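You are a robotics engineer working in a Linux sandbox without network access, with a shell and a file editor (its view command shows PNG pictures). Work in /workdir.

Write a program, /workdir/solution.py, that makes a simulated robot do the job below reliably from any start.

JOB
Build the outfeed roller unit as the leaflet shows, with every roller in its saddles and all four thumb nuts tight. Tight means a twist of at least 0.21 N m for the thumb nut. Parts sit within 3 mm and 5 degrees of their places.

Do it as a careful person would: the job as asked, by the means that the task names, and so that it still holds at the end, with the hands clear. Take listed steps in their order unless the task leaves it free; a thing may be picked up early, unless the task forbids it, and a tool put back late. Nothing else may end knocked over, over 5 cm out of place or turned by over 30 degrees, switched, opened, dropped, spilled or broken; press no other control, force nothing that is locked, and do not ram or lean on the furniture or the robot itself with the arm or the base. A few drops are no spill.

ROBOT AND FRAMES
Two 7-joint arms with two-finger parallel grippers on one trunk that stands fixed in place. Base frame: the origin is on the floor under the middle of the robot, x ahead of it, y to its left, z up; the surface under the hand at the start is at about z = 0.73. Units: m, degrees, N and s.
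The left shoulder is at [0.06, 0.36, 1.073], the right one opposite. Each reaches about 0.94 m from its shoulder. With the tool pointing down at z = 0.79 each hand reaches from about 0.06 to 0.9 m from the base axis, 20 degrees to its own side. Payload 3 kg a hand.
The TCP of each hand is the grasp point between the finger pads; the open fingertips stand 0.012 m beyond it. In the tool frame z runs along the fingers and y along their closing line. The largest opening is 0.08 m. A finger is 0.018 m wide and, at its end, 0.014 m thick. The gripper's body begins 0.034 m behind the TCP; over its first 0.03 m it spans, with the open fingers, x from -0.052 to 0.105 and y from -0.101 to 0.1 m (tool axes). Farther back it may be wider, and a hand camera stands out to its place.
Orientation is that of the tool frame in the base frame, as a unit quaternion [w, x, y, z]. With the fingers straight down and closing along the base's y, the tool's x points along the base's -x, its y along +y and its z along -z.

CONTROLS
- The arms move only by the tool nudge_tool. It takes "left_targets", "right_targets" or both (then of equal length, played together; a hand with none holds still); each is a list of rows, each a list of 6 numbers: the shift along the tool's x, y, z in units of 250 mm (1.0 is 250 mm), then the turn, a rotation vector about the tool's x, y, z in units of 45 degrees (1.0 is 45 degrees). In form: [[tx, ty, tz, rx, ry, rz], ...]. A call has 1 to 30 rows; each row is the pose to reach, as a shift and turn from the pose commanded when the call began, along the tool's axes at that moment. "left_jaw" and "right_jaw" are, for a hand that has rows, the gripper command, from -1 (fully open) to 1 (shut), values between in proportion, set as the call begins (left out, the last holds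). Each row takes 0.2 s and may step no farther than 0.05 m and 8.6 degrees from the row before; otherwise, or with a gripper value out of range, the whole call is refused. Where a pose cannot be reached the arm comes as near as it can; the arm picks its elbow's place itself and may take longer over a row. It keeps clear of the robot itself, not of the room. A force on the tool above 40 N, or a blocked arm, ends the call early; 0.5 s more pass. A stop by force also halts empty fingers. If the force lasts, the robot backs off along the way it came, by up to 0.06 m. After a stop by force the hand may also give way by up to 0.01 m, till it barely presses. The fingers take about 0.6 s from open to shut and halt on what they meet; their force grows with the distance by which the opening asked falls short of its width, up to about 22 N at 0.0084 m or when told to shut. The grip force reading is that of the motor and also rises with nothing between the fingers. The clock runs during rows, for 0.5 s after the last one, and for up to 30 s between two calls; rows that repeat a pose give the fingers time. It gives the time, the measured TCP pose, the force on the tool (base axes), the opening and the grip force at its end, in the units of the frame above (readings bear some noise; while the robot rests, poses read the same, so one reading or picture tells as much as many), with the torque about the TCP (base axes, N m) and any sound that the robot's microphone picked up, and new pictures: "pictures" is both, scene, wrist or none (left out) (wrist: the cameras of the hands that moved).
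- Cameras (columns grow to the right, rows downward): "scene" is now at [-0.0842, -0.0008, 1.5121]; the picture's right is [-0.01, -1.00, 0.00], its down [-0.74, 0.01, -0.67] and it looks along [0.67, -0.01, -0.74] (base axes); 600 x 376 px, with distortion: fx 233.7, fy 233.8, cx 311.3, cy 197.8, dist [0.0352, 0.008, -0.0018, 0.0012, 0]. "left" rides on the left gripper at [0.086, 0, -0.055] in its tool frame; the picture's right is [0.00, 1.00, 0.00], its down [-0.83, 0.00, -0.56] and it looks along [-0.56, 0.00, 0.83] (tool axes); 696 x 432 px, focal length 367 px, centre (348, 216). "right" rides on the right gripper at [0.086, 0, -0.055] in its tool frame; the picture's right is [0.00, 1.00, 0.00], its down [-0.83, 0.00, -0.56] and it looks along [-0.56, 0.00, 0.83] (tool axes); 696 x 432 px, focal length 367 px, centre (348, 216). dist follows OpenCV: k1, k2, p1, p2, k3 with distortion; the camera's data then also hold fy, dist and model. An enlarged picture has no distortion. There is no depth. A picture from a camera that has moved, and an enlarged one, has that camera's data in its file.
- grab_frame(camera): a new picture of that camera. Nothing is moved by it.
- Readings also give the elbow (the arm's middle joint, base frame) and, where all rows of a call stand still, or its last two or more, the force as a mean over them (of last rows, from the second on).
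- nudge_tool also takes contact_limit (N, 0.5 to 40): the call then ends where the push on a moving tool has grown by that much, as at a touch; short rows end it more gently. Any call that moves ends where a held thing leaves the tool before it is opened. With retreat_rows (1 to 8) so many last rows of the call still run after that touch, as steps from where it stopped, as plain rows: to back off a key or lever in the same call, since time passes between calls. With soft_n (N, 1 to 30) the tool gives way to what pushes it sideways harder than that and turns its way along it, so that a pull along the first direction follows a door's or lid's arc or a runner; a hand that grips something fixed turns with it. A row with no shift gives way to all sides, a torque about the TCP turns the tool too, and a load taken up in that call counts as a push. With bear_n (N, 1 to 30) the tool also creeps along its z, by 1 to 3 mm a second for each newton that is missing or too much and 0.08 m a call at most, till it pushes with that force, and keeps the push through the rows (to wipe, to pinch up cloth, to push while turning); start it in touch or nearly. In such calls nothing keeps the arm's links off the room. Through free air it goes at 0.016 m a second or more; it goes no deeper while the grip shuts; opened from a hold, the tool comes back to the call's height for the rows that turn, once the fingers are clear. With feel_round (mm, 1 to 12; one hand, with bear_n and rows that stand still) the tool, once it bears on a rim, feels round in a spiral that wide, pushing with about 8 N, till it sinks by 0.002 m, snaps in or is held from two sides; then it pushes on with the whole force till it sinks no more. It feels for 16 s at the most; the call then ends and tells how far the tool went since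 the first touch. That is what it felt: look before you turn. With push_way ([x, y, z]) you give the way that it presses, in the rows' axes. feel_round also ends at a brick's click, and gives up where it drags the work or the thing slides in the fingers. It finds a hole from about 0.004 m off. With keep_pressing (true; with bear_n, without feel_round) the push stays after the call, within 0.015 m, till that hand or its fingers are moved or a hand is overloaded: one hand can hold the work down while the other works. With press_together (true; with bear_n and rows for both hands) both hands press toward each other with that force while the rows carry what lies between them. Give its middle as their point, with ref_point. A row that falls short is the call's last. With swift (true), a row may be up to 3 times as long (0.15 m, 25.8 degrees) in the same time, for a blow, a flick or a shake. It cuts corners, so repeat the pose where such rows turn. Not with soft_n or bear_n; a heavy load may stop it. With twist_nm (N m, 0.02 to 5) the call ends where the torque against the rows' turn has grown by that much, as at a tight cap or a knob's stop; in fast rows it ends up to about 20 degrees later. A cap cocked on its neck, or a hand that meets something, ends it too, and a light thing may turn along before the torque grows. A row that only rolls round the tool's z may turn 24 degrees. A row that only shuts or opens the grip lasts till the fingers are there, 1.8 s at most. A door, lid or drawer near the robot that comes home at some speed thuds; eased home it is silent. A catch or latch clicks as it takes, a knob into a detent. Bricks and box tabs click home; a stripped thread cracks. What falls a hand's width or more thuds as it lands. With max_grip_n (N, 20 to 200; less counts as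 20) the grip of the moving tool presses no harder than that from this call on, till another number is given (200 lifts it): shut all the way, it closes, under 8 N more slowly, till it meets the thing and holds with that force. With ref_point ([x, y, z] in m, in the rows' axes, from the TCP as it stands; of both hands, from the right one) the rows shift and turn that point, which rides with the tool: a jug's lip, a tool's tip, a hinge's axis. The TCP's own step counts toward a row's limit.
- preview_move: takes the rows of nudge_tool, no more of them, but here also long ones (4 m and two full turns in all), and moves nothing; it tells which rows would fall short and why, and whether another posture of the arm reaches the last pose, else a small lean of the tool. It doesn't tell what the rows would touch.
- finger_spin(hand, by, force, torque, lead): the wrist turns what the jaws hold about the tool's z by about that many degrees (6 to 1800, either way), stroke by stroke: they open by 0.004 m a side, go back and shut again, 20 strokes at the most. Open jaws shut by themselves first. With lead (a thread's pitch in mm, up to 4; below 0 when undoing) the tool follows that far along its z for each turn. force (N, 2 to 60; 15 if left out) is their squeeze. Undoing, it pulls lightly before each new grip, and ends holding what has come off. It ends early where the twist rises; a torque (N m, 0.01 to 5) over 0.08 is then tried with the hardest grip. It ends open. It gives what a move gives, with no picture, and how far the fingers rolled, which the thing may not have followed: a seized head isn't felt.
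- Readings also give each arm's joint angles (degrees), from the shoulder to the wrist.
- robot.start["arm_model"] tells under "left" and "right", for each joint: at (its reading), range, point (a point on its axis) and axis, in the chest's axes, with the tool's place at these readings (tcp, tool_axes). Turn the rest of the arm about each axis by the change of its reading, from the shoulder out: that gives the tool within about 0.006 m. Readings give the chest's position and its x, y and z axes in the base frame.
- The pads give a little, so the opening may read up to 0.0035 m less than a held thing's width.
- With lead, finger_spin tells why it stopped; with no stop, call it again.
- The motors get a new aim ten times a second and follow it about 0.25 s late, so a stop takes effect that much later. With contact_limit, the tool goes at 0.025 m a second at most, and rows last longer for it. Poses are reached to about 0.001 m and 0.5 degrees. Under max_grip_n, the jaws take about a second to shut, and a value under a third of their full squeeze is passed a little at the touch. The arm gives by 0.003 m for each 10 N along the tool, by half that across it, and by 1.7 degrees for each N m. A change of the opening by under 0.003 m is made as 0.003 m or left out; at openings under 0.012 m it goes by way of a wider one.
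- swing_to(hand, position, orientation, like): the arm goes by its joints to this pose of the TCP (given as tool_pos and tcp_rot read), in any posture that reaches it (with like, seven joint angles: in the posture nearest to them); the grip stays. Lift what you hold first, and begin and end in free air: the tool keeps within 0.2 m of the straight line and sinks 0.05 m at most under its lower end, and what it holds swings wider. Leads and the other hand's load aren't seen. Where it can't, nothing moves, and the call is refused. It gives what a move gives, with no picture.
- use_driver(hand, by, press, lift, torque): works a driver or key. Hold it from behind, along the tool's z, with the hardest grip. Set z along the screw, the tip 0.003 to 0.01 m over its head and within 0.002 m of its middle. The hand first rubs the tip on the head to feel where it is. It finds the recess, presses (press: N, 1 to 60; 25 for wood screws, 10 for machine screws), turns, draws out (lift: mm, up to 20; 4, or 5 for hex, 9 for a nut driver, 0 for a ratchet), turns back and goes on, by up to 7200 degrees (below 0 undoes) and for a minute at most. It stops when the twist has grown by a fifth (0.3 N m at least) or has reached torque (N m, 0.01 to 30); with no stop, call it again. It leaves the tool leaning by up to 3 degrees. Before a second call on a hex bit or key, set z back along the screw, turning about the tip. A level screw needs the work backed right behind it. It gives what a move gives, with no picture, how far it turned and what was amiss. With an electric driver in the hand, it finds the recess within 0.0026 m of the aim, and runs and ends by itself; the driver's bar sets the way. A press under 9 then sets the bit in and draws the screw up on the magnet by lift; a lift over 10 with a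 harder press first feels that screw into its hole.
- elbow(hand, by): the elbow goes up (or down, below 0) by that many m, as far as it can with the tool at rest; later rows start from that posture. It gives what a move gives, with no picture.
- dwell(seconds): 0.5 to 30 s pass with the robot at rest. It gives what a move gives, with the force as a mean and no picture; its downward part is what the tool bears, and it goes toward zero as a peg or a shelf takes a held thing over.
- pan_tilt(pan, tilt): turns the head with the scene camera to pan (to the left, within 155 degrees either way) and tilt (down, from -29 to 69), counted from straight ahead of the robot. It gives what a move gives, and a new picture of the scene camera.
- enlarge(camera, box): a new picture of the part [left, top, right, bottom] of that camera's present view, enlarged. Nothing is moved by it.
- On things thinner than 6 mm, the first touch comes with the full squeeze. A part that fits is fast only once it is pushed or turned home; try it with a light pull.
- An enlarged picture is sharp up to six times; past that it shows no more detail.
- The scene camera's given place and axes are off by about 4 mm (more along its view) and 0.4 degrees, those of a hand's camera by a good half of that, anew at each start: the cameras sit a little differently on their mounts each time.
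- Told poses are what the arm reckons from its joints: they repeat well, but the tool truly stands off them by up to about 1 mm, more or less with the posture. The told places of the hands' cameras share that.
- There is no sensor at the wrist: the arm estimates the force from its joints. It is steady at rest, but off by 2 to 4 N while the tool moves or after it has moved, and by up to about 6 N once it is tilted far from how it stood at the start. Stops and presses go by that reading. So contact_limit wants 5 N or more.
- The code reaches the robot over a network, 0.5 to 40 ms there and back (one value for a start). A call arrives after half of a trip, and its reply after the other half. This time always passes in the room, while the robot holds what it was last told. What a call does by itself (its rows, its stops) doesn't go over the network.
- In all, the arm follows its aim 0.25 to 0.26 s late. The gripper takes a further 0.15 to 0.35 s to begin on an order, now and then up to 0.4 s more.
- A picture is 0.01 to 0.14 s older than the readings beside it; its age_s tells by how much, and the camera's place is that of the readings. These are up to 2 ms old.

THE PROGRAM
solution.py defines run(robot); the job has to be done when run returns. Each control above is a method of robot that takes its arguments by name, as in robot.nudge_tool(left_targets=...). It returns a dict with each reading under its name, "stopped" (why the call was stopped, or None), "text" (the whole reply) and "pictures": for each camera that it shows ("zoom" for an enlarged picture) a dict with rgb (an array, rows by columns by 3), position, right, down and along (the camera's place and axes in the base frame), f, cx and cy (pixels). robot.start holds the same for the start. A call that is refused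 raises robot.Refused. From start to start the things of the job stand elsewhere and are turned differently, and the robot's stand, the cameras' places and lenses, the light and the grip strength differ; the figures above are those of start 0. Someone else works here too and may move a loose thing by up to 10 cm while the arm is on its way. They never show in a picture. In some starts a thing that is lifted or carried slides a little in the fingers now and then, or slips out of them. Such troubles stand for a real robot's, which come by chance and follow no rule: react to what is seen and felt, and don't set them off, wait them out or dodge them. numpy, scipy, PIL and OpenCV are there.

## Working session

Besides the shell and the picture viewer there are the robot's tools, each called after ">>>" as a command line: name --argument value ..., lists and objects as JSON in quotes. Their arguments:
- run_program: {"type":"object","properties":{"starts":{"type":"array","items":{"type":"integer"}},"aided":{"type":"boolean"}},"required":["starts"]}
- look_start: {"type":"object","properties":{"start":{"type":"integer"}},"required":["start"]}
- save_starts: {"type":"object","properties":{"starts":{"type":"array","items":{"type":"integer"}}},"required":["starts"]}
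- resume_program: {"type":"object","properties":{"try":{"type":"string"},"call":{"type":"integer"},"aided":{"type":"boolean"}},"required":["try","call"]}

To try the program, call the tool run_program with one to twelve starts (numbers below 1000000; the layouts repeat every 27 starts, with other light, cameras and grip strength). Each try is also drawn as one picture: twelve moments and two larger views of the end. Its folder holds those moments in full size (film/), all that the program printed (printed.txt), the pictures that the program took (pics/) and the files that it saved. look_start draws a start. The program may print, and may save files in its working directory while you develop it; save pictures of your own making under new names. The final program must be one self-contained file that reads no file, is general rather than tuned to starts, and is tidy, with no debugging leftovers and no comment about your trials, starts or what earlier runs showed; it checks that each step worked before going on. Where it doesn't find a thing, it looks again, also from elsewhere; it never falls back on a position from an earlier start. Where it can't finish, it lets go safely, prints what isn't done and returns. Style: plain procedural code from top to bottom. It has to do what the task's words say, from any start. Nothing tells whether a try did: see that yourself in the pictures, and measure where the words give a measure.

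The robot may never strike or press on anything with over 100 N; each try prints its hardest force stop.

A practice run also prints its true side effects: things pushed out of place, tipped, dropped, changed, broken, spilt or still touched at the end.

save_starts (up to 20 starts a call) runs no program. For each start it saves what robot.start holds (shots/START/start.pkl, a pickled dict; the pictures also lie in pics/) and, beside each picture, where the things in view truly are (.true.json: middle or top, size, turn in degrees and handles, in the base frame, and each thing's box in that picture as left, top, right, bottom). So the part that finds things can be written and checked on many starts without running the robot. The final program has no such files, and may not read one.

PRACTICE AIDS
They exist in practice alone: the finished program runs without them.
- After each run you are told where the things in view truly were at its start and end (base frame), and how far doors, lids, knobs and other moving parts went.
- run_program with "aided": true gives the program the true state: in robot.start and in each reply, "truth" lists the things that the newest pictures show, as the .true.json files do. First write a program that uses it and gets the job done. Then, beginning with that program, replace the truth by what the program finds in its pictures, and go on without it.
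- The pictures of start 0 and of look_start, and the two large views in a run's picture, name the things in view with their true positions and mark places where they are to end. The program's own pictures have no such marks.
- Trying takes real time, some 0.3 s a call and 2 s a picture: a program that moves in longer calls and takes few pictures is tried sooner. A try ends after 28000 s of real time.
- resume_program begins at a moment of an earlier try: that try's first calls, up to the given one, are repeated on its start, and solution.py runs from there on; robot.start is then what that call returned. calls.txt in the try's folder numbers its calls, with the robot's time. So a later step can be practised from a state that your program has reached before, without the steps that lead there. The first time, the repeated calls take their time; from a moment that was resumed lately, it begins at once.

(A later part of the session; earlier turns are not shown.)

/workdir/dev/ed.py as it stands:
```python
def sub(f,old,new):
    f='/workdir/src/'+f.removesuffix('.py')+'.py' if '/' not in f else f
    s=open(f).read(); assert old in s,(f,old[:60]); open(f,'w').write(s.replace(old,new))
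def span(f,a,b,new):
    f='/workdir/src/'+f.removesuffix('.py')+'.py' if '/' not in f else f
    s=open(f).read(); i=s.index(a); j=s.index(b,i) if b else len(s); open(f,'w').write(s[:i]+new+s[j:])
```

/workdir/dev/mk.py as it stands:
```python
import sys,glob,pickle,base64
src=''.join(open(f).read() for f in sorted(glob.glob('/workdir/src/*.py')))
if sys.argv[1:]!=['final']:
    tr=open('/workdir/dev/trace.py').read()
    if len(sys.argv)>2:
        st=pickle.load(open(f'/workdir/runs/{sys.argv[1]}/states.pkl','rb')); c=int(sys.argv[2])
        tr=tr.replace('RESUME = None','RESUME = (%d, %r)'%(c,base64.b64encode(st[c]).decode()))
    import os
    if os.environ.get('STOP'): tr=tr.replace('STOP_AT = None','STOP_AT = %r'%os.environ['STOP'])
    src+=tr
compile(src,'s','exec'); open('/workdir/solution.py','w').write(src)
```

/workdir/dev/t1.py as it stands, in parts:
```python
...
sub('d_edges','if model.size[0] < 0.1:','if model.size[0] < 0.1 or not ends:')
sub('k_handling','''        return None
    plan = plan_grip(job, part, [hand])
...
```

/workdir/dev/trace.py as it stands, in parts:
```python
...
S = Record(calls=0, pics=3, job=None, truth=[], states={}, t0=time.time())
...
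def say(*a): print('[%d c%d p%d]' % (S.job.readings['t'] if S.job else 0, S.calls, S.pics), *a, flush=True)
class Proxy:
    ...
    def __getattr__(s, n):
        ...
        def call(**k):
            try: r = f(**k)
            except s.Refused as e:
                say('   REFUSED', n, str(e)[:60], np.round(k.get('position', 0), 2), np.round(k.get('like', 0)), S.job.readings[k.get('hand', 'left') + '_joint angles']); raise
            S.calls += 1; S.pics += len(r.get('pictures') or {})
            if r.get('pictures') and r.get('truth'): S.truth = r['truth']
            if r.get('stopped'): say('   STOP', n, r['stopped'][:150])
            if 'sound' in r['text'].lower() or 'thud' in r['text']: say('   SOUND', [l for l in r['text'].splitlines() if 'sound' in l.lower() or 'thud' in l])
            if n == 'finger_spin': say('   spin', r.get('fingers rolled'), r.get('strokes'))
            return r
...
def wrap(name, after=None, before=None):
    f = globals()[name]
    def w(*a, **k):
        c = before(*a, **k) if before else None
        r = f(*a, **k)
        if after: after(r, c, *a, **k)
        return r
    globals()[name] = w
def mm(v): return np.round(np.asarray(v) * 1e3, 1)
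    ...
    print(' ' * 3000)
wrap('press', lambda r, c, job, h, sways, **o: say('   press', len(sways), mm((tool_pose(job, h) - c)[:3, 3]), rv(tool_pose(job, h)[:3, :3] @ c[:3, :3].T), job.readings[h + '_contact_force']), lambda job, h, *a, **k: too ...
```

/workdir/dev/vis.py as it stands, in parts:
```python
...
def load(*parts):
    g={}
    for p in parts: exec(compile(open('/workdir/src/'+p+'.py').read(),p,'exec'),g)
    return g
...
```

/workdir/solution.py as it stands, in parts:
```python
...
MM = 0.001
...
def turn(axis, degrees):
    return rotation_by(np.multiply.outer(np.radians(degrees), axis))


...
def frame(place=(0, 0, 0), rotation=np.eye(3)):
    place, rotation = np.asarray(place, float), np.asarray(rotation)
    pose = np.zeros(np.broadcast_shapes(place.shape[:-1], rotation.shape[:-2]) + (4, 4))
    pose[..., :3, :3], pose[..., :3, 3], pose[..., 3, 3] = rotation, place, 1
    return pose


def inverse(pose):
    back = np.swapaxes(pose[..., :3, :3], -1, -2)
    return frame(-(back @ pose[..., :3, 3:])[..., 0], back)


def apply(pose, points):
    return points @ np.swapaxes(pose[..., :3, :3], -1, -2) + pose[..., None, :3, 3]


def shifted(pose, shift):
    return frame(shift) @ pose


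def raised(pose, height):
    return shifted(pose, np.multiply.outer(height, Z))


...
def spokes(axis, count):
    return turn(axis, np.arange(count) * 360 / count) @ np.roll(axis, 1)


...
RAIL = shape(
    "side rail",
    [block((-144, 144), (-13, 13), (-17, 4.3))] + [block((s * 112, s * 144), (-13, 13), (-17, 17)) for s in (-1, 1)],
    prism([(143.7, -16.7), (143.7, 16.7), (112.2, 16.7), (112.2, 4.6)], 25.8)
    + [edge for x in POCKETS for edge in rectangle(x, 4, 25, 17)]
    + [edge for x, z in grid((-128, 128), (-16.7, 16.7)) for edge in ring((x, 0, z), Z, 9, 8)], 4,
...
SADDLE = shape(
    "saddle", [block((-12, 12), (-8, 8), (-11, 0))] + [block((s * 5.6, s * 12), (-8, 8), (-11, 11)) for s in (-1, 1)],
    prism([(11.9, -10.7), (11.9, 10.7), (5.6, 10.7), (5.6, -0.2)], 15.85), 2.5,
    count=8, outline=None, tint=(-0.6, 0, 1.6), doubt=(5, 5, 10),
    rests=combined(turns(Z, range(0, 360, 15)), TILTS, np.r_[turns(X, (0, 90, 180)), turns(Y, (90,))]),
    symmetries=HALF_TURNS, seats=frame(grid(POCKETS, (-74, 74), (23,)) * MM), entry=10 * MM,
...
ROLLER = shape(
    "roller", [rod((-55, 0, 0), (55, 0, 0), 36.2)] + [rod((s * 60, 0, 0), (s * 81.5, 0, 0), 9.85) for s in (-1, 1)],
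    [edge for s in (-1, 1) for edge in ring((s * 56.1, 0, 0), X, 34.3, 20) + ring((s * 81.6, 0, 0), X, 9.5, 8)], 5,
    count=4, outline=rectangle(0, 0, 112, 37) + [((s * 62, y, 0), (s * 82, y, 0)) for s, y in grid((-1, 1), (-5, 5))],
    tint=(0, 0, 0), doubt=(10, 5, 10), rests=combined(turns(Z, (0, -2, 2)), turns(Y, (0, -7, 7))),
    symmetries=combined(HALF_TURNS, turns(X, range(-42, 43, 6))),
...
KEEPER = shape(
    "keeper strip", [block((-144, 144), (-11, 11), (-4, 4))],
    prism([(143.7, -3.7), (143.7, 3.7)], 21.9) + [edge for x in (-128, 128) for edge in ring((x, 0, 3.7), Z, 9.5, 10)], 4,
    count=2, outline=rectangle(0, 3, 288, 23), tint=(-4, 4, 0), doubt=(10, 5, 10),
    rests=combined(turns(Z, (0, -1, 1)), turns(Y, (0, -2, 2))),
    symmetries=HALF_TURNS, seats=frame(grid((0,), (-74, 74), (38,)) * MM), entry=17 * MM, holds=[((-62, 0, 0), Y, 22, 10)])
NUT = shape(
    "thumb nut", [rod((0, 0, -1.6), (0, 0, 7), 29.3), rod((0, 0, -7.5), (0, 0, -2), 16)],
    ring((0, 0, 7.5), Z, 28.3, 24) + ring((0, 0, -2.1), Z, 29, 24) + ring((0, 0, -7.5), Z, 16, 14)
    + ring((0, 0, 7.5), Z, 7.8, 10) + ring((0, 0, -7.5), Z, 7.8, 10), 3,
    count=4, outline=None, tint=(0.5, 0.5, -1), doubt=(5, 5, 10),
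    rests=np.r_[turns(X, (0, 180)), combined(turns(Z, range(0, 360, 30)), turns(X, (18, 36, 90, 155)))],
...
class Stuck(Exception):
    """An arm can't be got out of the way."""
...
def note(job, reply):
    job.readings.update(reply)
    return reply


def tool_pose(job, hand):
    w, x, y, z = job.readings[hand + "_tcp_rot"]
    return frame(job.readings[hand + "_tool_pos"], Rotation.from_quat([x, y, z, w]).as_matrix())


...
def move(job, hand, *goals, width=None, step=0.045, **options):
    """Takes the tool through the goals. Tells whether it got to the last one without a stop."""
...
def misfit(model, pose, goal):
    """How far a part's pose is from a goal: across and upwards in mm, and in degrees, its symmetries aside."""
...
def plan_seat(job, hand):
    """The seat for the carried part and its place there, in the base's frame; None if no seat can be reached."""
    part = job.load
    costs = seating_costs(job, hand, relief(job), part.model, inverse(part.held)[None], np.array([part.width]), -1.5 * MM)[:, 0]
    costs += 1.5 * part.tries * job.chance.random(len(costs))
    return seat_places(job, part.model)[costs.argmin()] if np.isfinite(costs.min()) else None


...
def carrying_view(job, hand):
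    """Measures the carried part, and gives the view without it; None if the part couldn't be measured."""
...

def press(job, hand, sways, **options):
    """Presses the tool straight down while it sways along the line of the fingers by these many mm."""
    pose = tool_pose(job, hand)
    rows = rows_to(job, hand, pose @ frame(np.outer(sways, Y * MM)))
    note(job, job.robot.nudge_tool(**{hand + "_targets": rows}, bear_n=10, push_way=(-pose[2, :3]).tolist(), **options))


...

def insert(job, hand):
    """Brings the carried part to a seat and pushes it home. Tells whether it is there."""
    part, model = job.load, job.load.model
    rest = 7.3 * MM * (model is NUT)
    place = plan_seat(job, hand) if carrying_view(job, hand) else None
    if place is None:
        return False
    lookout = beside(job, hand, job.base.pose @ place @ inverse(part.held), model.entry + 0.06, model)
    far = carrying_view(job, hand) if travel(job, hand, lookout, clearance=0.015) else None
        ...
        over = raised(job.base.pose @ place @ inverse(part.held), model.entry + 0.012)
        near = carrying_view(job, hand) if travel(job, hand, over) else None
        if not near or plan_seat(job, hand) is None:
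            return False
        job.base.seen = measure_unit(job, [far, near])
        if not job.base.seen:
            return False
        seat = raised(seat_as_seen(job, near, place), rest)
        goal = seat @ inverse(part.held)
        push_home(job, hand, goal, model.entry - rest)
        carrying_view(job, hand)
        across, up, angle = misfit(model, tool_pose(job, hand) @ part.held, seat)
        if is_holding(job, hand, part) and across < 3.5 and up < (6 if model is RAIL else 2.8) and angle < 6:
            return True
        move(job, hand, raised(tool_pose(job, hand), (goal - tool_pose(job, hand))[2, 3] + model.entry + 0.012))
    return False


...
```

>>> run_program --starts '[5,2]' --aided true

```text
start 5: the program ran to its end; ended at 1670 s after 1098 calls; force stops 5, the hardest at 44 N; side effects: none; picture: runs/020_start5/film.png
truly, at the start (base frame, m): side rail middle [0.518, 0.054, 0.756], turned -89.0 degrees; keeper strip middle [0.66, -0.252, 0.753], turned 0.0 degrees; side rail middle [0.805, 0.06, 0.756], turned -90.0 degrees; keeper strip middle [0.66, -0.307, 0.753], turned 0.0 degrees; nylon saddle middle [0.462, -0.31, 0.738], turned -62.0 degrees; nylon saddle middle [0.522, -0.157, 0.75], turned 51.0 degrees; nylon saddle middle [0.466, -0.07, 0.745], turned -24.0 degrees; nylon saddle middle [0.853, -0.073, 0.745], turned 174.0 degrees; nylon saddle middle [0.6, -0.359, 0.738], turned -127.0 degrees; nylon saddle middle [0.455, -0.25, 0.738], turned -60.0 degrees; nylon saddle middle [0.86, -0.17, 0.742], turned 79.0 degrees; nylon saddle middle [0.729, -0.155, 0.75], turned -132.0 degrees; steel roller middle [0.535, 0.341, 0.759], turned 0.0 degrees; steel roller middle [0.605, 0.341, 0.759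], turned 0.0 degrees; steel roller middle [0.813, 0.359, 0.757], turned 166.0 degrees; steel roller middle [0.745, 0.341, 0.759], turned 0.0 degrees
truly, at the end (base frame, m): side rail middle [0.512, 0.016, 0.805], turned 89.0 degrees; keeper strip middle [0.661, -0.252, 0.753], turned 0.0 degrees; side rail middle [0.522, 0.064, 0.773], turned 93.0 degrees; keeper strip middle [0.661, -0.307, 0.753], turned 0.0 degrees; nylon saddle middle [0.462, -0.31, 0.738], turned -62.0 degrees; nylon saddle middle [0.523, -0.157, 0.75], turned 51.0 degrees; nylon saddle middle [0.463, -0.07, 0.741], turned -23.0 degrees; nylon saddle middle [0.855, -0.073, 0.745], turned 176.0 degrees; nylon saddle middle [0.6, -0.359, 0.738], turned -127.0 degrees; nylon saddle middle [0.455, -0.25, 0.738], turned -60.0 degrees; nylon saddle middle [0.86, -0.17, 0.742], turned 79.0 degrees; nylon saddle middle [0.73, -0.155, 0.75], turned -132.0 degrees; steel roller middle [0.535, 0.341, 0.759], turned 0.0 degrees; steel roller middle [0.605, 0.341, 0.759], turned 0.0 degrees; steel roller middle [0.813, 0.359, 0.757], turned 166.0 degrees; steel roller middle [0.745, 0.341, 0.759], turned 0.0 degrees

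start 2: the program ran to its end; ended at 1361 s after 1063 calls; force stops 1, the hardest at 45 N; side effects: or bed on the floor; or rail0 on the floor; or saddle6 on the floor; picture: runs/020_start2/film.png
truly, at the start (base frame, m): side rail middle [0.581, 0.06, 0.756], turned -90.0 degrees; keeper strip middle [0.71, -0.252, 0.753], turned 0.0 degrees; side rail middle [0.855, 0.06, 0.756], turned -90.0 degrees; keeper strip middle [0.71, -0.307, 0.753], turned 0.0 degrees; nylon saddle middle [0.517, 0.103, 0.745], turned 23.0 degrees; nylon saddle middle [0.521, -0.296, 0.746], turned 135.0 degrees; nylon saddle middle [0.888, -0.229, 0.75], turned 128.0 degrees; nylon saddle middle [0.536, 0.003, 0.75], turned -112.0 degrees; nylon saddle middle [0.518, -0.111, 0.745], turned 0.0 degrees; nylon saddle middle [0.675, -0.158, 0.75], turned -172.0 degrees; nylon saddle middle [0.501, -0.047, 0.738], turned -100.0 degrees; nylon saddle middle [0.913, -0.178, 0.738], turned 72.0 degrees; steel roller middle [0.585, 0.341, 0.759], turned 0.0 degrees; steel roller middle [0.655, 0.341, 0.759], turned 0.0 degrees; steel roller middle [0.725, 0.341, 0.759], turned 0.0 degrees; steel roller middle [0.83, 0.326, 0.757], turned -169.0 degrees
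truly, at the end (base frame, m): side rail middle [0.273, -0.178, 0.035], turned -131.0 degrees; keeper strip middle [0.71, -0.252, 0.753], turned 0.0 degrees; side rail middle [0.155, 0.0, 0.059], turned -92.0 degrees; keeper strip middle [0.71, -0.307, 0.753], turned 0.0 degrees; nylon saddle middle [0.518, 0.122, 0.738], turned 178.0 degrees; nylon saddle middle [0.52, -0.296, 0.746], turned 134.0 degrees; nylon saddle middle [0.888, -0.229, 0.75], turned 128.0 degrees; nylon saddle middle [0.519, 0.005, 0.738], turned -90.0 degrees; nylon saddle middle [0.518, -0.11, 0.741], turned 0.0 degrees; nylon saddle middle [0.675, -0.158, 0.75], turned -172.0 degrees; nylon saddle middle [0.67, -0.287, 0.012], turned 61.0 degrees; nylon saddle middle [0.913, -0.178, 0.738], turned 72.0 degrees; steel roller middle [0.585, 0.341, 0.759], turned 0.0 degrees; steel roller middle [0.655, 0.341, 0.759], turned 0.0 degrees; steel roller middle [0.725, 0.341, 0.759], turned 0.0 degrees; steel roller middle [0.83, 0.326, 0.757], turned -169.0 degrees
```

```bash
cd /workdir; for s in 2 5; do grep -n -E "TEST|RESULT|press|move|unit|==|STOP|SOUND|insert|set_down" runs/020_start$s/printed.txt | grep -v "as much" | sed -E 's/ +/ /g; s/\[ /[/g; s/^[0-9]+:\[[0-9]+ /[/; s/(lean [0-9]+) \[.*/\1/' | cut -c1-150 | head -48; echo; done
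```

```text
[c82 p57] == side rail try 0 at [579 59 755] up [-0. -0. 1.] real 162
[c87 p59] found True seat None sup 0.79 moved [0.7 0.9 0.4] terr [-1. 0.5 0.3]
[c89 p59] move left True err [1. 0.3 0.7] [0.2 0.1 -0.3] goal [580 60 758] lean 0
[c94 p61] unit True [0.7 0.5 0.1] [0.18, -0.04, -0.02]
[c96 p62] unit True [-0.1 0. 0.1] [0.01, -0.0, -0.03]
[c96 p62] TEST 0 0 1
[c98 p62] move left False err [0.6 0.5 51.9] [-0.3 0.4 0.2] goal [643 61 775] lean 1
[c99 p62] STOP nudge_tool stopped in row 2 (left hand): it sank and bears again, or is held from two sides; the commanded pose is now the measured one
[c99 p62] press 2 [-0.2 -0.3 -45.6] [0.9 -0.1 0.3] [0.6, 0.7, 2.6]
[c100 p62] press 30 [0.7 -0.6 -0.2] [0. -0. 0.2] [-2.3, 3.9, 8.3]
[c101 p63] RESULT [1.1 0.5 0.8] true [1.9 0.3 0.6] 0
[c102 p63] move left True err [-0.4 0.3 -4.2] [0.1 0.1 -0.3] goal [644 61 839] lean 2
[c103 p64] TEST 0 1.2 -0.6
[c105 p64] move left False err [0.6 0.2 40.6] [-0.5 -0.1 -0. ] goal [644 61 780] lean 2
[c106 p64] press 30 [1.5 -0.2 0. ] [0.1 -0.1 0.6] [-2.0, 4.6, 8.1]
[c107 p65] RESULT [3.4 39.7 5.6] true [3.9 0.3 39.6] 5
[c108 p65] move left False err [-1.6 -0.7 -8.2] [0.1 0.1 -0.5] goal [646 61 839] lean 2
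[c109 p66] TEST 2 0 0
[c111 p66] move left False err [0.1 0.5 41.1] [0.6 0.2 0.5] goal [643 62 780] lean 8
[c112 p66] press 30 [1. 0. -0.5] [-0.5 -0.5 0.1] [-0.1, 4.4, 8.4]
[c113 p67] RESULT [2.9 39.9 5.6] true [1.9 2.3 39.6] 5
[c114 p67] move left False err [-0.8 -0.1 -7.3] [-0.2 0.1 -0.6] goal [644 62 839] lean 8
[c115 p68] TEST 0 -2 0
[c117 p68] move left True err [-0. 0.1 2.1] [0.8 -0.2 0.1] goal [641 59 780] lean 15
[c118 p69] RESULT [2.1 0.9 0.6] true [-1.1 0.3 0.6] 1
[c122 p70] move left False err [0.7 -0.5 52.2] [0.2 0. 0.4] goal [643 58 781] lean 16
[c123 p70] STOP nudge_tool stopped in row 2 (left hand): it sank and bears again, or is held from two sides; the commanded pose is now the measured on
[c123 p70] press 2 [-2.7 -0.3 -51. ] [-5.7 0.3 0. ] [0.5, 1.1, 3.5]
[c124 p71] insert True
[c130 p73] unit True [0.2 0.6 0. ] [-0.01, -0.0, 0.58]
[c130 p73] found True seat 1 sup 0.23 moved [2.1 1.3 -0.5] terr [1.3 1.5 -0.5]
[c130 p73] == side rail try 0 at [853 60 755] up [-0. 0. 1.] real 246
[c136 p75] found True seat None sup 0.72 moved [0.9 -0.4 0.1] terr [-0.3 0.4 -0.8]
[c138 p75] move left True err [-0.4 -0.4 -0.1] [0.1 0.4 -0.1] goal [852 188 774] lean 15
[c141 p76] insert False
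[c145 p76] move left True err [0.9 -0.5 0.9] [0.4 -0.3 0.2] goal [584 -95 776] lean 3
[c151 p78] found True seat None sup 0.74 moved [3.1 0.3 -2.4] terr [-1.2 0.6 0.4]
[c151 p78] set_down None
[c151 p78] == side rail try 1 at [590 32 756] up [0. 0. 1.] real 267
[c157 p80] found True seat None sup 0.78 moved [-0. -0.5 -0.3] terr [-1.2 0.1 0.1]
[c159 p80] move left False err [-0.6 0.1 4. ] [-0.3 -0.2 0.1] goal [590 33 758] lean 7
[c160 p80] == side rail try 2 at [590 32 756] up [-0. -0. 1.] real 274
[c164 p82] found True seat None sup 0.77 moved [0.1 -0. -0.3] terr [-1.1 0.1 -0.2]
[c166 p82] move left False err [0. -0.8 5.4] [0. -0. -0.] goal [590 33 757] lean 7
[c167 p82] == side rail try 3 at [590 32 755] up [-0. -0. 1.] real 280
[c175 p84] found True seat None sup 0.71 moved [-0.2 -0.5 1.1] terr [-1.4 -0.4 0.9]
[c177 p84] move right False err [-0.1 0.1 2.1] [0. -0.2 -0.2] goal [590 31 758] lean 0
[c180 p85] insert False

[c82 p57] == side rail try 0 at [803 59 754] up [-0. 0. 1.] real 129
[c87 p59] found True seat None sup 0.75 moved [1.5 1.8 3.1] terr [0.5 1. 1.5]
[c89 p59] move left True err [0.1 0.1 0.4] [0. 0. -0.1] goal [805 62 759] lean 7
[c96 p61] unit True [2.7 0.5 0.1] [-0.06, -0.24, 0.2]
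[c98 p62] unit True [-0.2 0.2 0.9] [-0.03, -0.02, -0.01]
[c98 p62] TEST 0 0 1
[c100 p62] move left False err [0.5 -1. 40.2] [0.3 0.2 -0.1] goal [594 62 777] lean 7
[c101 p62] press 30 [0.5 0.2 0. ] [0. -0.2 -0.2] [2.2, -1.3, 6.6]
[c102 p63] RESULT [1.6 39.5 5.1] true [1.1 -1.1 38.4] 5
[c103 p63] move left False err [-1. 2. -6.2] [0.1 0.4 0.4] goal [595 61 840] lean 7
[c104 p64] TEST 0 1.2 -0.6
[c106 p64] move left True err [0.1 1.2 2.9] [-1.1 -0.1 -0.2] goal [596 63 777] lean 13
[c107 p64] press 30 [1.4 -0.5 -2.1] [0.3 -0.1 0.1] [0.3, 2.6, 8.4]
[c108 p65] RESULT [3. 0.2 0.5] true [2.1 1.9 -0.6] 0
[c109 p65] move left True err [-0.9 -0.1 -3.6] [-0. 0.2 0.4] goal [597 63 840] lean 13
[c110 p66] TEST 2 0 0
[c112 p66] move left False err [-0. -0.5 39.1] [0.1 -0.2 0.1] goal [594 65 776] lean 13
[c113 p66] press 30 [0.1 0.8 -33.1] [-0.8 0.2 0.1] [0.1, 0.2, 4.1]
[c114 p67] RESULT [1.8 5. 1.6] true [0.1 2.9 4.4] 2
[c116 p68] TEST 0 -2 0
[c118 p68] move left False err [-0.3 -0.3 51.4] [-0.2 0.2 -0.2] goal [593 63 776] lean 15
[c119 p68] STOP nudge_tool stopped in row 2 (left hand): it sank and bears again, or is held from two sides; the commanded pose is now the measured on
[c119 p68] press 2 [3.3 2.6 -50.5] [4.4 0.1 0.7] [-0.5, -0.3, 2.9]
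[c120 p69] RESULT [3.1 0.4 0.6] true [1.1 3.9 -0.6] 0
[c124 p70] move left False err [0.3 0.1 51.5] [-0.1 0.2 -0.2] goal [595 63 776] lean 11
[c125 p70] STOP nudge_tool stopped in row 2 (left hand): it sank and bears again, or is held from two sides; the commanded pose is now the measured on
[c125 p70] press 2 [0.4 2.8 -50.7] [7.1 -0.1 0.6] [0.4, 0.2, 2.2]
[c129 p72] unit True [-0. 0.1 0.3] [0.01, 0.01, 0.01]
[c129 p72] TEST 0 0 1
[c131 p72] move left False err [0.7 -1.3 51.2] [-0. -0.1 -0.1] goal [595 62 776] lean 3
[c132 p72] STOP nudge_tool stopped in row 2 (left hand): it sank and bears again, or is held from two sides; the commanded pose is now the measured on
[c132 p72] press 2 [0. 3.6 -50.8] [-1.5 -0. 1.5] [1.6, 0.2, 3.5]
[c133 p73] RESULT [2.2 -0.1 0.6] true [0.1 1.9 -0.8] 0
[c135 p74] TEST 0 1.2 -0.6
[c137 p74] move left False err [0.6 0. 51.3] [-0.3 -0.1 0.3] goal [596 62 776] lean 4
[c138 p74] STOP nudge_tool stopped in row 2 (left hand): it sank and bears again, or is held from two sides; the commanded pose is now the measured on
[c138 p74] press 2 [-2. 1.7 -11.5] [5.2 -0.3 -0.1] [0.8, -2.6, 3.5]
[c139 p74] press 30 [0.7 0.8 -27. ] [-0. 0.2 -0.1] [-1.0, 4.3, 7.5]
[c140 p75] RESULT [2.9 11.8 3.3] true [0.1 2.9 12.2] 3
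[c142 p76] TEST 2 0 0
[c144 p76] move left True err [-0. -0.2 0.4] [-0. 0. -0.2] goal [594 64 776] lean 3
[c145 p77] RESULT [1.7 -0.4 0.1] true [-0.9 1.9 -0.8] 0
[c147 p78] TEST 0 -2 0
[c149 p78] move left False err [0.5 -0.1 50.8] [0. -0.1 0.1] goal [593 62 776] lean 3
[c150 p78] STOP nudge_tool stopped in row 2 (left hand): it sank and bears again, or is held from two sides; the commanded pose is now the measured on
[c150 p78] press 2 [0.5 3.6 -50.7] [0.6 0.2 0.2] [0.1, 0.0, 3.8]
[c151 p79] RESULT [3.6 -0.7 0.5] true [-0.9 3.9 -0.8] 0
[c155 p80] move left False err [1.3 0.2 50.7] [0. 0.1 -0.3] goal [595 62 776] lean 3
```

```bash
cd /workdir && python3 dev/brief.py 020_start2 | cut -c1-250 | head -30;  python3 dev/brief.py 020_start5 | cut -c1-330 | head -14; grep -n -E "SOUND|STOP" runs/020_start2/printed.txt | grep -v -E "as much|sank" | cut -c1-200 | head
```

```text
## 020_start2 (0 plain) 
survey True [sid [62 58] sad [63 64 62 61 61 59 58 54] rol [64 66 66 60] kee [73 73] thu [62 63 65 61] bas [69] mat [75] rol [74] sti [87] lea [71]]
c82 rai (579,59,755) l c1.6 w26+25 l0 e(1,0,52) STOP[nudge_tool stopped in row 2 (left hand): it sank and bears again,] e(1,0,41) e(-2,-1,-8) e(0,0,41) e(-1,0,-7) e(1,0,52) STOP[nudge_tool stopped in row 2 (left hand): it sank and bears again,] S1
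c130 rai (853,60,755) l c9.8 w32+25 l15 noseat noins:p76 down
c151 rai#1 (590,32,756) l c5.2 w26+7 l7 e(-1,0,4) notake:p80
c160 rai#2 (590,32,756) l c9.2 w26+7 l7 e(0,-1,5) notake:p82
c167 rai#3 (590,32,755) r c10.8 w26+7 l0 noseat noins:p85 down
c188 rai#4 (578,32,756) l c2.7 w26+25 l8 e(0,-1,40) e(-2,2,-9) e(1,0,9) e(1,-1,41) e(0,-1,51) STOP[nudge_tool stopped in row 2 (left hand): it sank and bears again,] e(0,0,40) e(-2,1,-9) noseat noins:p102 down
c249 rai#5 (580,32,755) l c12.5 w26+25 l15 noseat noins:p107 unit!:p109 down +rai searched
c349 rai (587,-6,756) notake:p163
c356 rai#1 (587,-7,756) l c7.3 w26+11 l15 load!w25.8:p166 noins:p166 +rai? LOST:p168 down searched
c373 rai (581,-37,743) u-1.0 l c44.9 w26+25 l8 load!w25.8:p171 noins:p171 down
c390 rai#1 (596,-34,743) u-1.0 l c47.1 w26+7 l7 load!w25.8:p176 noins:p176 down
c407 rai#2 (575,-20,743) u-1.0 r c45.4 w26+11 l0 load!w25.5:p181 noins:p181 +rai LOST:p183 down searched
c428 rai (593,-58,757) r c13.5 w26+7 l22 noseat noins:p186 down
c449 rai#1 (584,-55,757) l c3.4 w26+17 l15 e(0,-2,40) e(-1,2,-9) e(0,-1,3) e(0,2,-6) e(1,0,52) STOP[nudge_tool stopped in row 2 (left hand): it sank and bears again,] e(0,1,40) e(0,-1,40) e(-1,2,-10) noseat noins:p203 e(5,-2,14) e(4,-2,11) e(5,3,9) S
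Not done: 1 x side rail not in place, 8 x saddle not in place, 4 x roller not in place, 2 x keeper strip not in place, 4 x thumb nut not in place
END real 1388
## 020_start5 (0 plain) 
survey True [sid [80 66] sad [78 68 73 82 74 70 79 61] rol [70 63 64 61] kee [79 71] thu [72 67 66 65] bas [74] mat [79] rol [71] sti [89] lea [71]]
c82 rai (803,59,754) l c5.4 w26+25 l7 e(0,-1,40) e(-1,2,-6) e(0,0,39) e(0,0,51) STOP[nudge_tool stopped in row 2 (left hand): it sank and bears again,] e(0,0,52) STOP[nudge_tool stopped in row 2 (left hand): it sank and bears again,] e(1,-1,51) STOP[nudge_tool stopped in row 2 (left hand): it sank and bears again,] e(1,0,51) STO
c200 rai (516,53,757) l c1.6 w26+25 l0 e(0,-1,51) STOP[nudge_tool stopped in row 2 (left hand): it sank and bears again,] e(0,0,52) STOP[nudge_tool stopped in row 2 (left hand): it sank and bears again,] e(0,-1,51) STOP[nudge_tool stopped in row 2 (left hand): it sank and bears again,] e(0,0,52) STOP[nudge_tool stopped in row 2 
c316 rai#1 (535,70,757) l c1.6 w26+25 l0 e(0,0,53) STOP[nudge_tool stopped in row 2 (left hand): it sank and bears again,] e(0,1,13) e(0,0,52) STOP[nudge_tool stopped in row 2 (left hand): it sank and bears again,] e(1,0,40) e(0,0,52) STOP[nudge_tool stopped in row 2 (left hand): it sank and bears again,] S0
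c367 rai#1 (630,-204,756) r c3.5 w26+11 l0 e(1,0,52) STOP[nudge_tool stopped in row 2 (right hand): it sank and bears again] e(0,0,41) e(0,1,41) e(-1,-1,-7) e(0,0,42) e(0,-1,43) e(0,1,34) e(0,2,21) e(1,-1,52) STOP[nudge_tool stopped in row 2 (right hand): it sank and bears again] e(0,-1,42) e(0,0,44) e(0,1,53) STOP[nudge_tool st
c593 rai (699,30,772) l c8.7 w32+25 l0 noseat noins:p238 STOP[nudge_tool stopped in row 4 (left hand): the force on the tool pa] e(0,-1,49) STOP[nudge_tool stopped in row 3 (left hand): the force on the tool pa] e(22,4,49) STOP[nudge_tool stopped in row 5 (left hand): the force on the tool pa] e(2,0,26) STOP[nudge_tool stopped i
c717 rai (512,16,807) LOST:p296 notake:p296 searched searched searched
Not done: 1 x side rail not in place, 8 x saddle not in place, 4 x roller not in place, 2 x keeper strip not in place, 4 x thumb nut not in place
END real 1748
276:[677 c505 p203]    STOP nudge_tool stopped in row 2 (left hand): the force on the tool passed its limit at 45 N (the readings are from after the stop); the commanded pose is now the mea
281:[683 c509 p203]    SOUND ['heard: thud']
282:[684 c511 p204]    SOUND ['heard: thud, thud']
```

View /workdir/runs/020_start2/film.png

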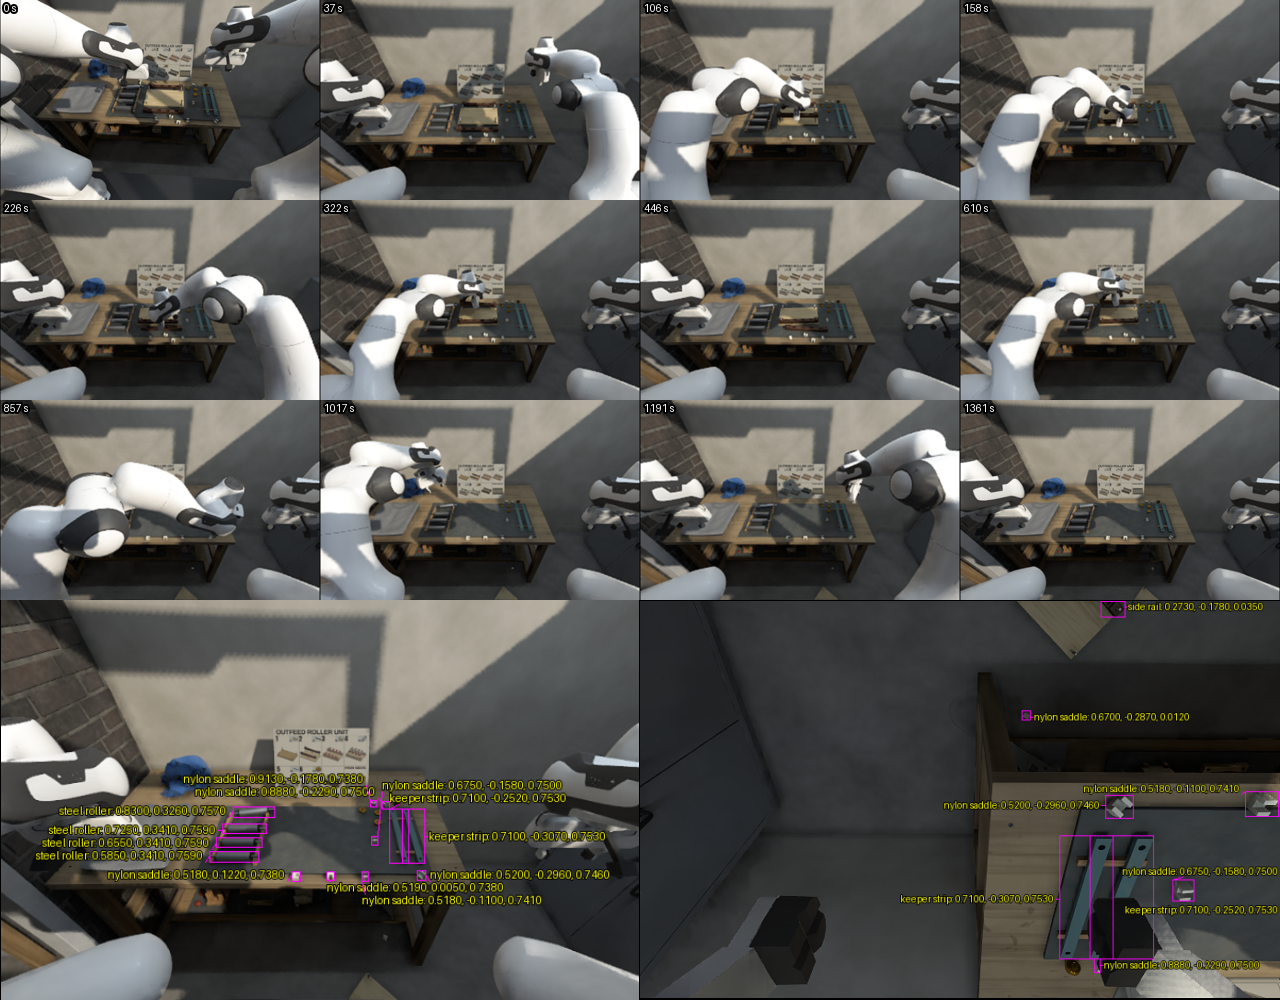

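```bash
cd /workdir && sed -n 255,285p runs/020_start2/printed.txt | grep -v "as much" | sed -E 's/ +/ /g; s/\[ /[/g; s/^\[[0-9]+ /[/; s/(lean [0-9]+) \[.*/\1/' | cut -c1-170; grep -n "left_contact\|right_contact" runs/020_start2/calls.txt | head -2
```

```text
[c486 p199] load True w25.8 sup 0.75 d [-0. -0. -0.] [-0. 0.1 -0. ]
[c486 p199] TEST 0 -2 0
[c488 p199] move left False err [0.3 0.8 39.7] [-0.4 0. -0.2] goal [792 63 774] lean 16
[c489 p199] press 30 [-0.1 -0.5 -39.5] [0.7 -0. 0.2] [-1.9, 1.0, 8.9]
[c490 p200] load True w25.8 sup 0.65 d [-0. -0. -0.1] [-0. -0.9 -0. ]
[c490 p200] RESULT [1.8 -0.4 0.6] true [-0.6 1.5 -0.3] 0
[c491 p200] move left True err [-0.3 0.4 -3.9] [-0.2 0.1 -0.2] goal [792 63 838] lean 16
[c492 p201] load True w25.8 sup 0.74 d [-0.1 0. 0. ] [0. 0.1 0. ]
[c494 p201] move left False err [0.3 -0.8 39.8] [0.5 0.1 -0.3] goal [794 63 774] lean 15
[c495 p201] press 30 [1.2 0.2 -0.6] [-0.1 -0.3 -0.3] [0.5, 0.1, 8.9]
[c496 p202] load True w25.8 sup 0.73 d [-0.4 0. 0.2] [0. 4.4 0. ]
[c497 p202] move left False err [-1.1 1.5 -10.2] [-0.1 0.1 0.2] goal [796 63 838] lean 15
[c498 p202] move left True err [0.9 -1.8 3.9] [0.4 0.1 0.5] goal [794 64 838] lean 20
[c499 p203] load True w25.8 sup 0.65 d [0.2 0. 0.4] [0. 0.1 0. ]
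[c499 p203] noseat [-2.8 -0.1 2.4] [-0.1 -160.3 0.1]
[c499 p203] insert False
[c502 p203] move left False err [5.1 -2.2 13.5] [-0.9 1.4 0.6] goal [584 -28 778] lean 20
[c503 p203] move left False err [3.8 -1.5 10.8] [-1. 1.1 0.4] goal [590 34 780] lean 21
[c504 p203] move left False err [5.2 3.3 8.8] [-0.2 -0.2 -0.1] goal [581 21 778] lean 20
[c505 p203] STOP nudge_tool stopped in row 2 (left hand): the force on the tool passed its limit at 45 N (the readings are from after the stop); the commanded pose is now
[c505 p203] move left False err [-3.7 30.3 14. ] [-0.2 1.5 -6.6] goal [592 -8 778] lean 20
[c506 p203] move left False err [-1.1 28.1 37.4] [-0.8 3.2 -6.1] goal [592 -8 757] lean 20
[c508 p203] move left False err [-3.8 0. -9.8] [-0.3 0.1 -0.1] goal [593 20 839] lean 20
[c509 p203] SOUND ['heard: thud']
[c511 p204] SOUND ['heard: thud, thud']
[c512 p205] unit False [0. 0. 0.] [0.0, 0.0, 0.0]
[c512 p205] found False seat None sup 0.18 moved [0. 0. 0.] terr -
[c512 p205] set_down None
```

```bash
cd /workdir && cat > /tmp/e1.py <<'E'
import sys; sys.path.insert(0,'/workdir/dev')
from ed import *
span('k_handling', "def press(job, hand", "def insert(job, hand):", '''def go_round(job, hand, pose):
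    """Takes the tool round this pose in a level spiral, outwards and back."""
    radii = np.minimum(np.arange(1, 28) / 5, np.arange(26, -1, -1) / 1.5).clip(0, 3.5) * MM
    move(job, hand, *shifted(pose, radii[:, None] * np.tile(spokes(Z, 9), (3, 1))))


def is_threaded(job, hand, seat):
    """Tells whether both ends of the carried strip are below the tips of their studs."""
    ends = np.outer((-0.128, 0.128), X)
    return bool(carrying_view(job, hand)) and apply(inverse(seat) @ job.load.pose, ends)[:, 2].max() < job.load.model.entry - 3.2 * MM


def thread(job, hand, seat):
    """Lowers a rail just onto its studs; pushed further with one end caught, it would jam. Tells whether both are in."""
    pose = raised(seat @ inverse(job.load.held), RAIL.entry - 5.5 * MM)
    move(job, hand, raised(pose, 0.008), pose, step=0.003)
    if is_threaded(job, hand, seat):
        return True
    go_round(job, hand, pose)
    return is_threaded(job, hand, seat)


def push_home(job, hand, seat, depth):
    """Lowers the carried part by that depth into its seat. If it is caught on a rim, it feels round for the way in,
    and a keeper strip that has found one stud is swayed till it finds the other."""
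    model, goal = job.load.model, seat @ inverse(job.load.held)
    move(job, hand, raised(goal, depth + 0.005))
    if model is RAIL:
        if thread(job, hand, seat):
            move(job, hand, raised(seat @ inverse(job.load.held), depth - 0.008), raised(seat @ inverse(job.load.held), -0.7 * MM),
                 contact_limit=10)
        return
    move(job, hand, raised(goal, depth + 0.003), raised(goal, -0.7 * MM), contact_limit=10)
    if abs((tool_pose(job, hand) - goal)[2, 3] - depth) < 4 * MM < depth:
        down = (-tool_pose(job, hand)[2, :3]).tolist()
        note(job, job.robot.nudge_tool(**{hand + "_targets": [[0] * 6] * 2}, bear_n=10, feel_round=3, push_way=down))
    if model is KEEPER and 2 * MM < (tool_pose(job, hand) - goal)[2, 3] < 8 * MM:
        go_round(job, hand, goal)


''')
sub('k_handling', '''        goal = seat @ inverse(part.held)
        push_home(job, hand, goal, model.entry - rest)
''', '''        push_home(job, hand, seat, model.entry - rest)
''')
sub('k_handling', "move(job, hand, raised(tool_pose(job, hand), (goal - tool_pose(job, hand))[2, 3] + model.entry + 0.012))", "move(job, hand, raised(tool_pose(job, hand), model.entry + 0.012 - up * MM))")
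s=open('/workdir/dev/trace.py').read()
s=s[:s.index("wrap('press'")]+'''wrap('go_round', lambda r, c, job, h, pose: say('   round', mm((tool_pose(job, h) - c)[:3, 3]), job.readings[h + '_contact_force']), lambda job, h, *a, **k: tool_pose(job, h))
wrap('is_threaded', lambda r, c, job, h, seat: say('   threaded', r, mm(apply(inverse(seat) @ job.load.pose, np.outer((-0.128, 0.128), X))[:, 2] - job.load.model.entry)))
wrap('push_home', lambda r, c, job, h, seat, d: say('   pushed', np.round(misfit(job.load.model, tool_pose(job, h) @ job.load.held, seat), 1)))
'''
s=s.replace("if r.get('stopped'): say('   STOP', n, r['stopped'][:150])","if k.get('feel_round'): say('   felt', mm([v for q, v in r.items() if 'first touch' in q]), (r['stopped'] or '')[28:70])\n            elif r.get('stopped'): say('   STOP', n, r['stopped'][:150])")
open('/workdir/dev/trace.py','w').write(s)
E
python3 /tmp/e1.py
cat > dev/h_keeper.py <<'E'

real_fit_all = fit_all
def fit_all(job, model): return model in (SADDLE, ROLLER) or (model is not NUT and real_fit_all(job, model))
real_push, real_insert = push_home, insert
TESTS = {'keeper strip': [(0, 0, .7), (2.3, 0, 0), (0, 2.3, 0), (0, 0, -.7), (-1.5, -1.5, .5), (0, 0, 1.1), (0, 0, -1.1), (0, -2, .3)], 'side rail': [(0, 0, 1), (0, 1.2, -.6), (2.3, 0, 0), (0, -2.3, 0), (0, -1.3, -.6), (-1.5, 1, .4)]}
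S.off = None
def push_home(job, hand, seat, depth):
    x, y, a = S.off or (0, 0, 0); S.off = None
    say('TEST', x, y, a)
    grip = (seat @ inverse(job.load.held))[:3, 3] * (1, 1, 0) + seat[:3, 3] * Z
    change = frame(grip + seat[:3, :3] @ (x * MM, y * MM, 0), turn(Z, a)) @ frame(-grip)
    real_push(job, hand, change @ seat, depth)
def insert(job, hand):
    part = job.load; tests = TESTS[part.model.name]
    for _ in range(4 if part.model is KEEPER else 3):
        if not tests or plan_seat(job, hand) is None: break
        S.off = tests.pop(0)
        if not real_insert(job, hand): raise Stuck('test failed')
        T = min((t for t in S.truth if part.model.name in t['name']), key=lambda t: np.linalg.norm(part.pose[:3, 3] - t['centre']))
        say('RESULT true', T['centre'], T['tilt'])
        move(job, hand, raised(tool_pose(job, hand), part.model.entry + 0.012))
    return real_insert(job, hand)
E
python3 dev/mk.py; cat dev/h_keeper.py >> solution.py; python3 -c "import solution"
```

```text
(no output)
```

>>> run_program --starts '[5,2]' --aided true

```text
start 5: the program ran to its end; ended at 177 s after 140 calls; force stops 0; side effects: none; picture: runs/021_start5/film.png
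truly, at the start (base frame, m): side rail middle [0.518, 0.054, 0.756], turned -89.0 degrees; keeper strip middle [0.66, -0.252, 0.753], turned 0.0 degrees; side rail middle [0.805, 0.06, 0.756], turned -90.0 degrees; keeper strip middle [0.66, -0.307, 0.753], turned 0.0 degrees; nylon saddle middle [0.462, -0.31, 0.738], turned -62.0 degrees; nylon saddle middle [0.522, -0.157, 0.75], turned 51.0 degrees; nylon saddle middle [0.466, -0.07, 0.745], turned -24.0 degrees; nylon saddle middle [0.853, -0.073, 0.745], turned 174.0 degrees; nylon saddle middle [0.6, -0.359, 0.738], turned -127.0 degrees; nylon saddle middle [0.455, -0.25, 0.738], turned -60.0 degrees; nylon saddle middle [0.86, -0.17, 0.742], turned 79.0 degrees; nylon saddle middle [0.729, -0.155, 0.75], turned -132.0 degrees; steel roller middle [0.535, 0.341, 0.759], turned 0.0 degrees; steel roller middle [0.605, 0.341, 0.759], turned 0.0 degrees; steel roller middle [0.813, 0.359, 0.757], turned 166.0 degrees; steel roller middle [0.745, 0.341, 0.759], turned 0.0 degrees
truly, at the end (base frame, m): side rail middle [0.518, 0.054, 0.756], turned -89.0 degrees; keeper strip middle [0.66, -0.252, 0.753], turned 0.0 degrees; side rail middle [0.661, 0.061, 0.774], turned -98.0 degrees; keeper strip middle [0.66, -0.307, 0.753], turned 0.0 degrees; nylon saddle middle [0.462, -0.31, 0.738], turned -62.0 degrees; nylon saddle middle [0.522, -0.157, 0.75], turned 51.0 degrees; nylon saddle middle [0.466, -0.07, 0.745], turned -24.0 degrees; nylon saddle middle [0.853, -0.073, 0.745], turned 174.0 degrees; nylon saddle middle [0.6, -0.359, 0.738], turned -127.0 degrees; nylon saddle middle [0.455, -0.25, 0.738], turned -60.0 degrees; nylon saddle middle [0.86, -0.17, 0.742], turned 79.0 degrees; nylon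 saddle middle [0.729, -0.155, 0.75], turned -132.0 degrees; steel roller middle [0.535, 0.341, 0.759], turned 0.0 degrees; steel roller middle [0.605, 0.341, 0.759], turned 0.0 degrees; steel roller middle [0.813, 0.359, 0.757], turned 166.0 degrees; steel roller middle [0.745, 0.341, 0.759], turned 0.0 degrees

start 2: the program ran to its end; ended at 188 s after 164 calls; force stops 0; side effects: none; picture: runs/021_start2/film.png
truly, at the start (base frame, m): side rail middle [0.581, 0.06, 0.756], turned -90.0 degrees; keeper strip middle [0.71, -0.252, 0.753], turned 0.0 degrees; side rail middle [0.855, 0.06, 0.756], turned -90.0 degrees; keeper strip middle [0.71, -0.307, 0.753], turned 0.0 degrees; nylon saddle middle [0.517, 0.103, 0.745], turned 23.0 degrees; nylon saddle middle [0.521, -0.296, 0.746], turned 135.0 degrees; nylon saddle middle [0.888, -0.229, 0.75], turned 128.0 degrees; nylon saddle middle [0.536, 0.003, 0.75], turned -112.0 degrees; nylon saddle middle [0.518, -0.111, 0.745], turned 0.0 degrees; nylon saddle middle [0.675, -0.158, 0.75], turned -172.0 degrees; nylon saddle middle [0.501, -0.047, 0.738], turned -100.0 degrees; nylon saddle middle [0.913, -0.178, 0.738], turned 72.0 degrees; steel roller middle [0.585, 0.341, 0.759], turned 0.0 degrees; steel roller middle [0.655, 0.341, 0.759], turned 0.0 degrees; steel roller middle [0.725, 0.341, 0.759], turned 0.0 degrees; steel roller middle [0.83, 0.326, 0.757], turned -169.0 degrees
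truly, at the end (base frame, m): side rail middle [0.581, 0.06, 0.756], turned -90.0 degrees; keeper strip middle [0.71, -0.252, 0.753], turned 0.0 degrees; side rail middle [0.727, 0.059, 0.774], turned -100.0 degrees; keeper strip middle [0.71, -0.307, 0.753], turned 0.0 degrees; nylon saddle middle [0.517, 0.103, 0.745], turned 23.0 degrees; nylon saddle middle [0.521, -0.296, 0.746], turned 135.0 degrees; nylon saddle middle [0.888, -0.229, 0.75], turned 128.0 degrees; nylon saddle middle [0.536, 0.003, 0.75], turned -112.0 degrees; nylon saddle middle [0.518, -0.111, 0.745], turned 0.0 degrees; nylon saddle middle [0.675, -0.158, 0.75], turned -172.0 degrees; nylon saddle middle [0.501, -0.047, 0.738], turned -100.0 degrees; nylon saddle middle [0.913, -0.178, 0.738], turned 72.0 degrees; steel roller middle [0.585, 0.341, 0.759], turned 0.0 degrees; steel roller middle [0.655, 0.341, 0.759], turned 0.0 degrees; steel roller middle [0.725, 0.341, 0.759], turned 0.0 degrees; steel roller middle [0.83, 0.326, 0.757], turned -169.0 degrees
```

```bash
cd /workdir; for s in 2 5; do grep -E "TEST|RESULT|round|threaded|felt|pushed|==|STOP|SOUND|Stopped|done|False err" runs/021_start$s/printed.txt | grep -v "as much" | sed -E 's/ +/ /g; s/\[ /[/g; s/^\[[0-9]+ c[0-9]+ p[0-9]+\]//; s/(\] \[.*goal.*)//; s/move (left|right) False//' | cut -c1-70 | tr '\n' ';' | sed 's/; TEST/\nTEST/g; s/; ==/\n==/g'; echo; echo; done
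```

```text
 == side rail try 0 at [854 60 755] up [-0. 0. 1.] real 127
== side rail try 1 at [726 59 773] up [-0. -0. 1.] real 149
TEST 0 0 1; threaded True [-4.9 -6.4]; pushed [0.6 0.1 0.3]; RESULT true [0.644, 0.061, 0.775] 0
TEST 0 1.2 -0.6; threaded False [-0.8 -7.9]; round [-1. 1.3 -2.6] [0.8, 4.6, -2.3]; threaded False [-2.2 -9.6]; pushed [1.1 45.1 1.7]
TEST 0 0 0; threaded False [-1.3 1.2]; round [0.1 0.4 -0.2] [-2.3, 1.3, 18.7]; threaded False [-1.3 0.3]; pushed [1.2 50.6 0.5];  err [-2.2 0.7 -10.8
TEST 0 0 0; threaded False [-0.9 0.5]; round [1.5 0.9 -0.1] [-1.9, 3.3, 17.8]; threaded False [-0.8 0.3]; pushed [1.7 50.7 0.6];  err [-2.4 0.4 -10. ;Stopped: test failed;Not done: 2 x side rail not in place, 8 x saddle not in place, 4 x rol;

 == side rail try 0 at [804 59 754] up [-0. 0. 1.] real 105
TEST 0 0 1; threaded False [-0.4 1.3];  err [-0.5 0.1 -6.2; round [-0.5 -0.1 -12. ] [0.5, 0.0, -0.6]; threaded False [-22.8 0.1]; pushed [0.8 39.5 5. ]
TEST 0 0 0; threaded False [-1.1 -7.8]; round [-2.2 0.9 -1.8] [-0.5, 2.4, 1.9]; threaded True [-4.3 -7.7]; pushed [0.2 0.2 0.2]; RESULT true [0.595, 0.061, 0.774] 0
TEST 0 1.2 -0.6; threaded False [-1.3 -7.3]; round [0.2 1. -2.1] [-0.2, 0.8, 3.3]; threaded False [-0.6 -12.4]; pushed [0.4 44.3 2.8];Stopped: test failed;Not done: 2 x side rail not in place, 8 x saddle not in place, 4 x rol;
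```

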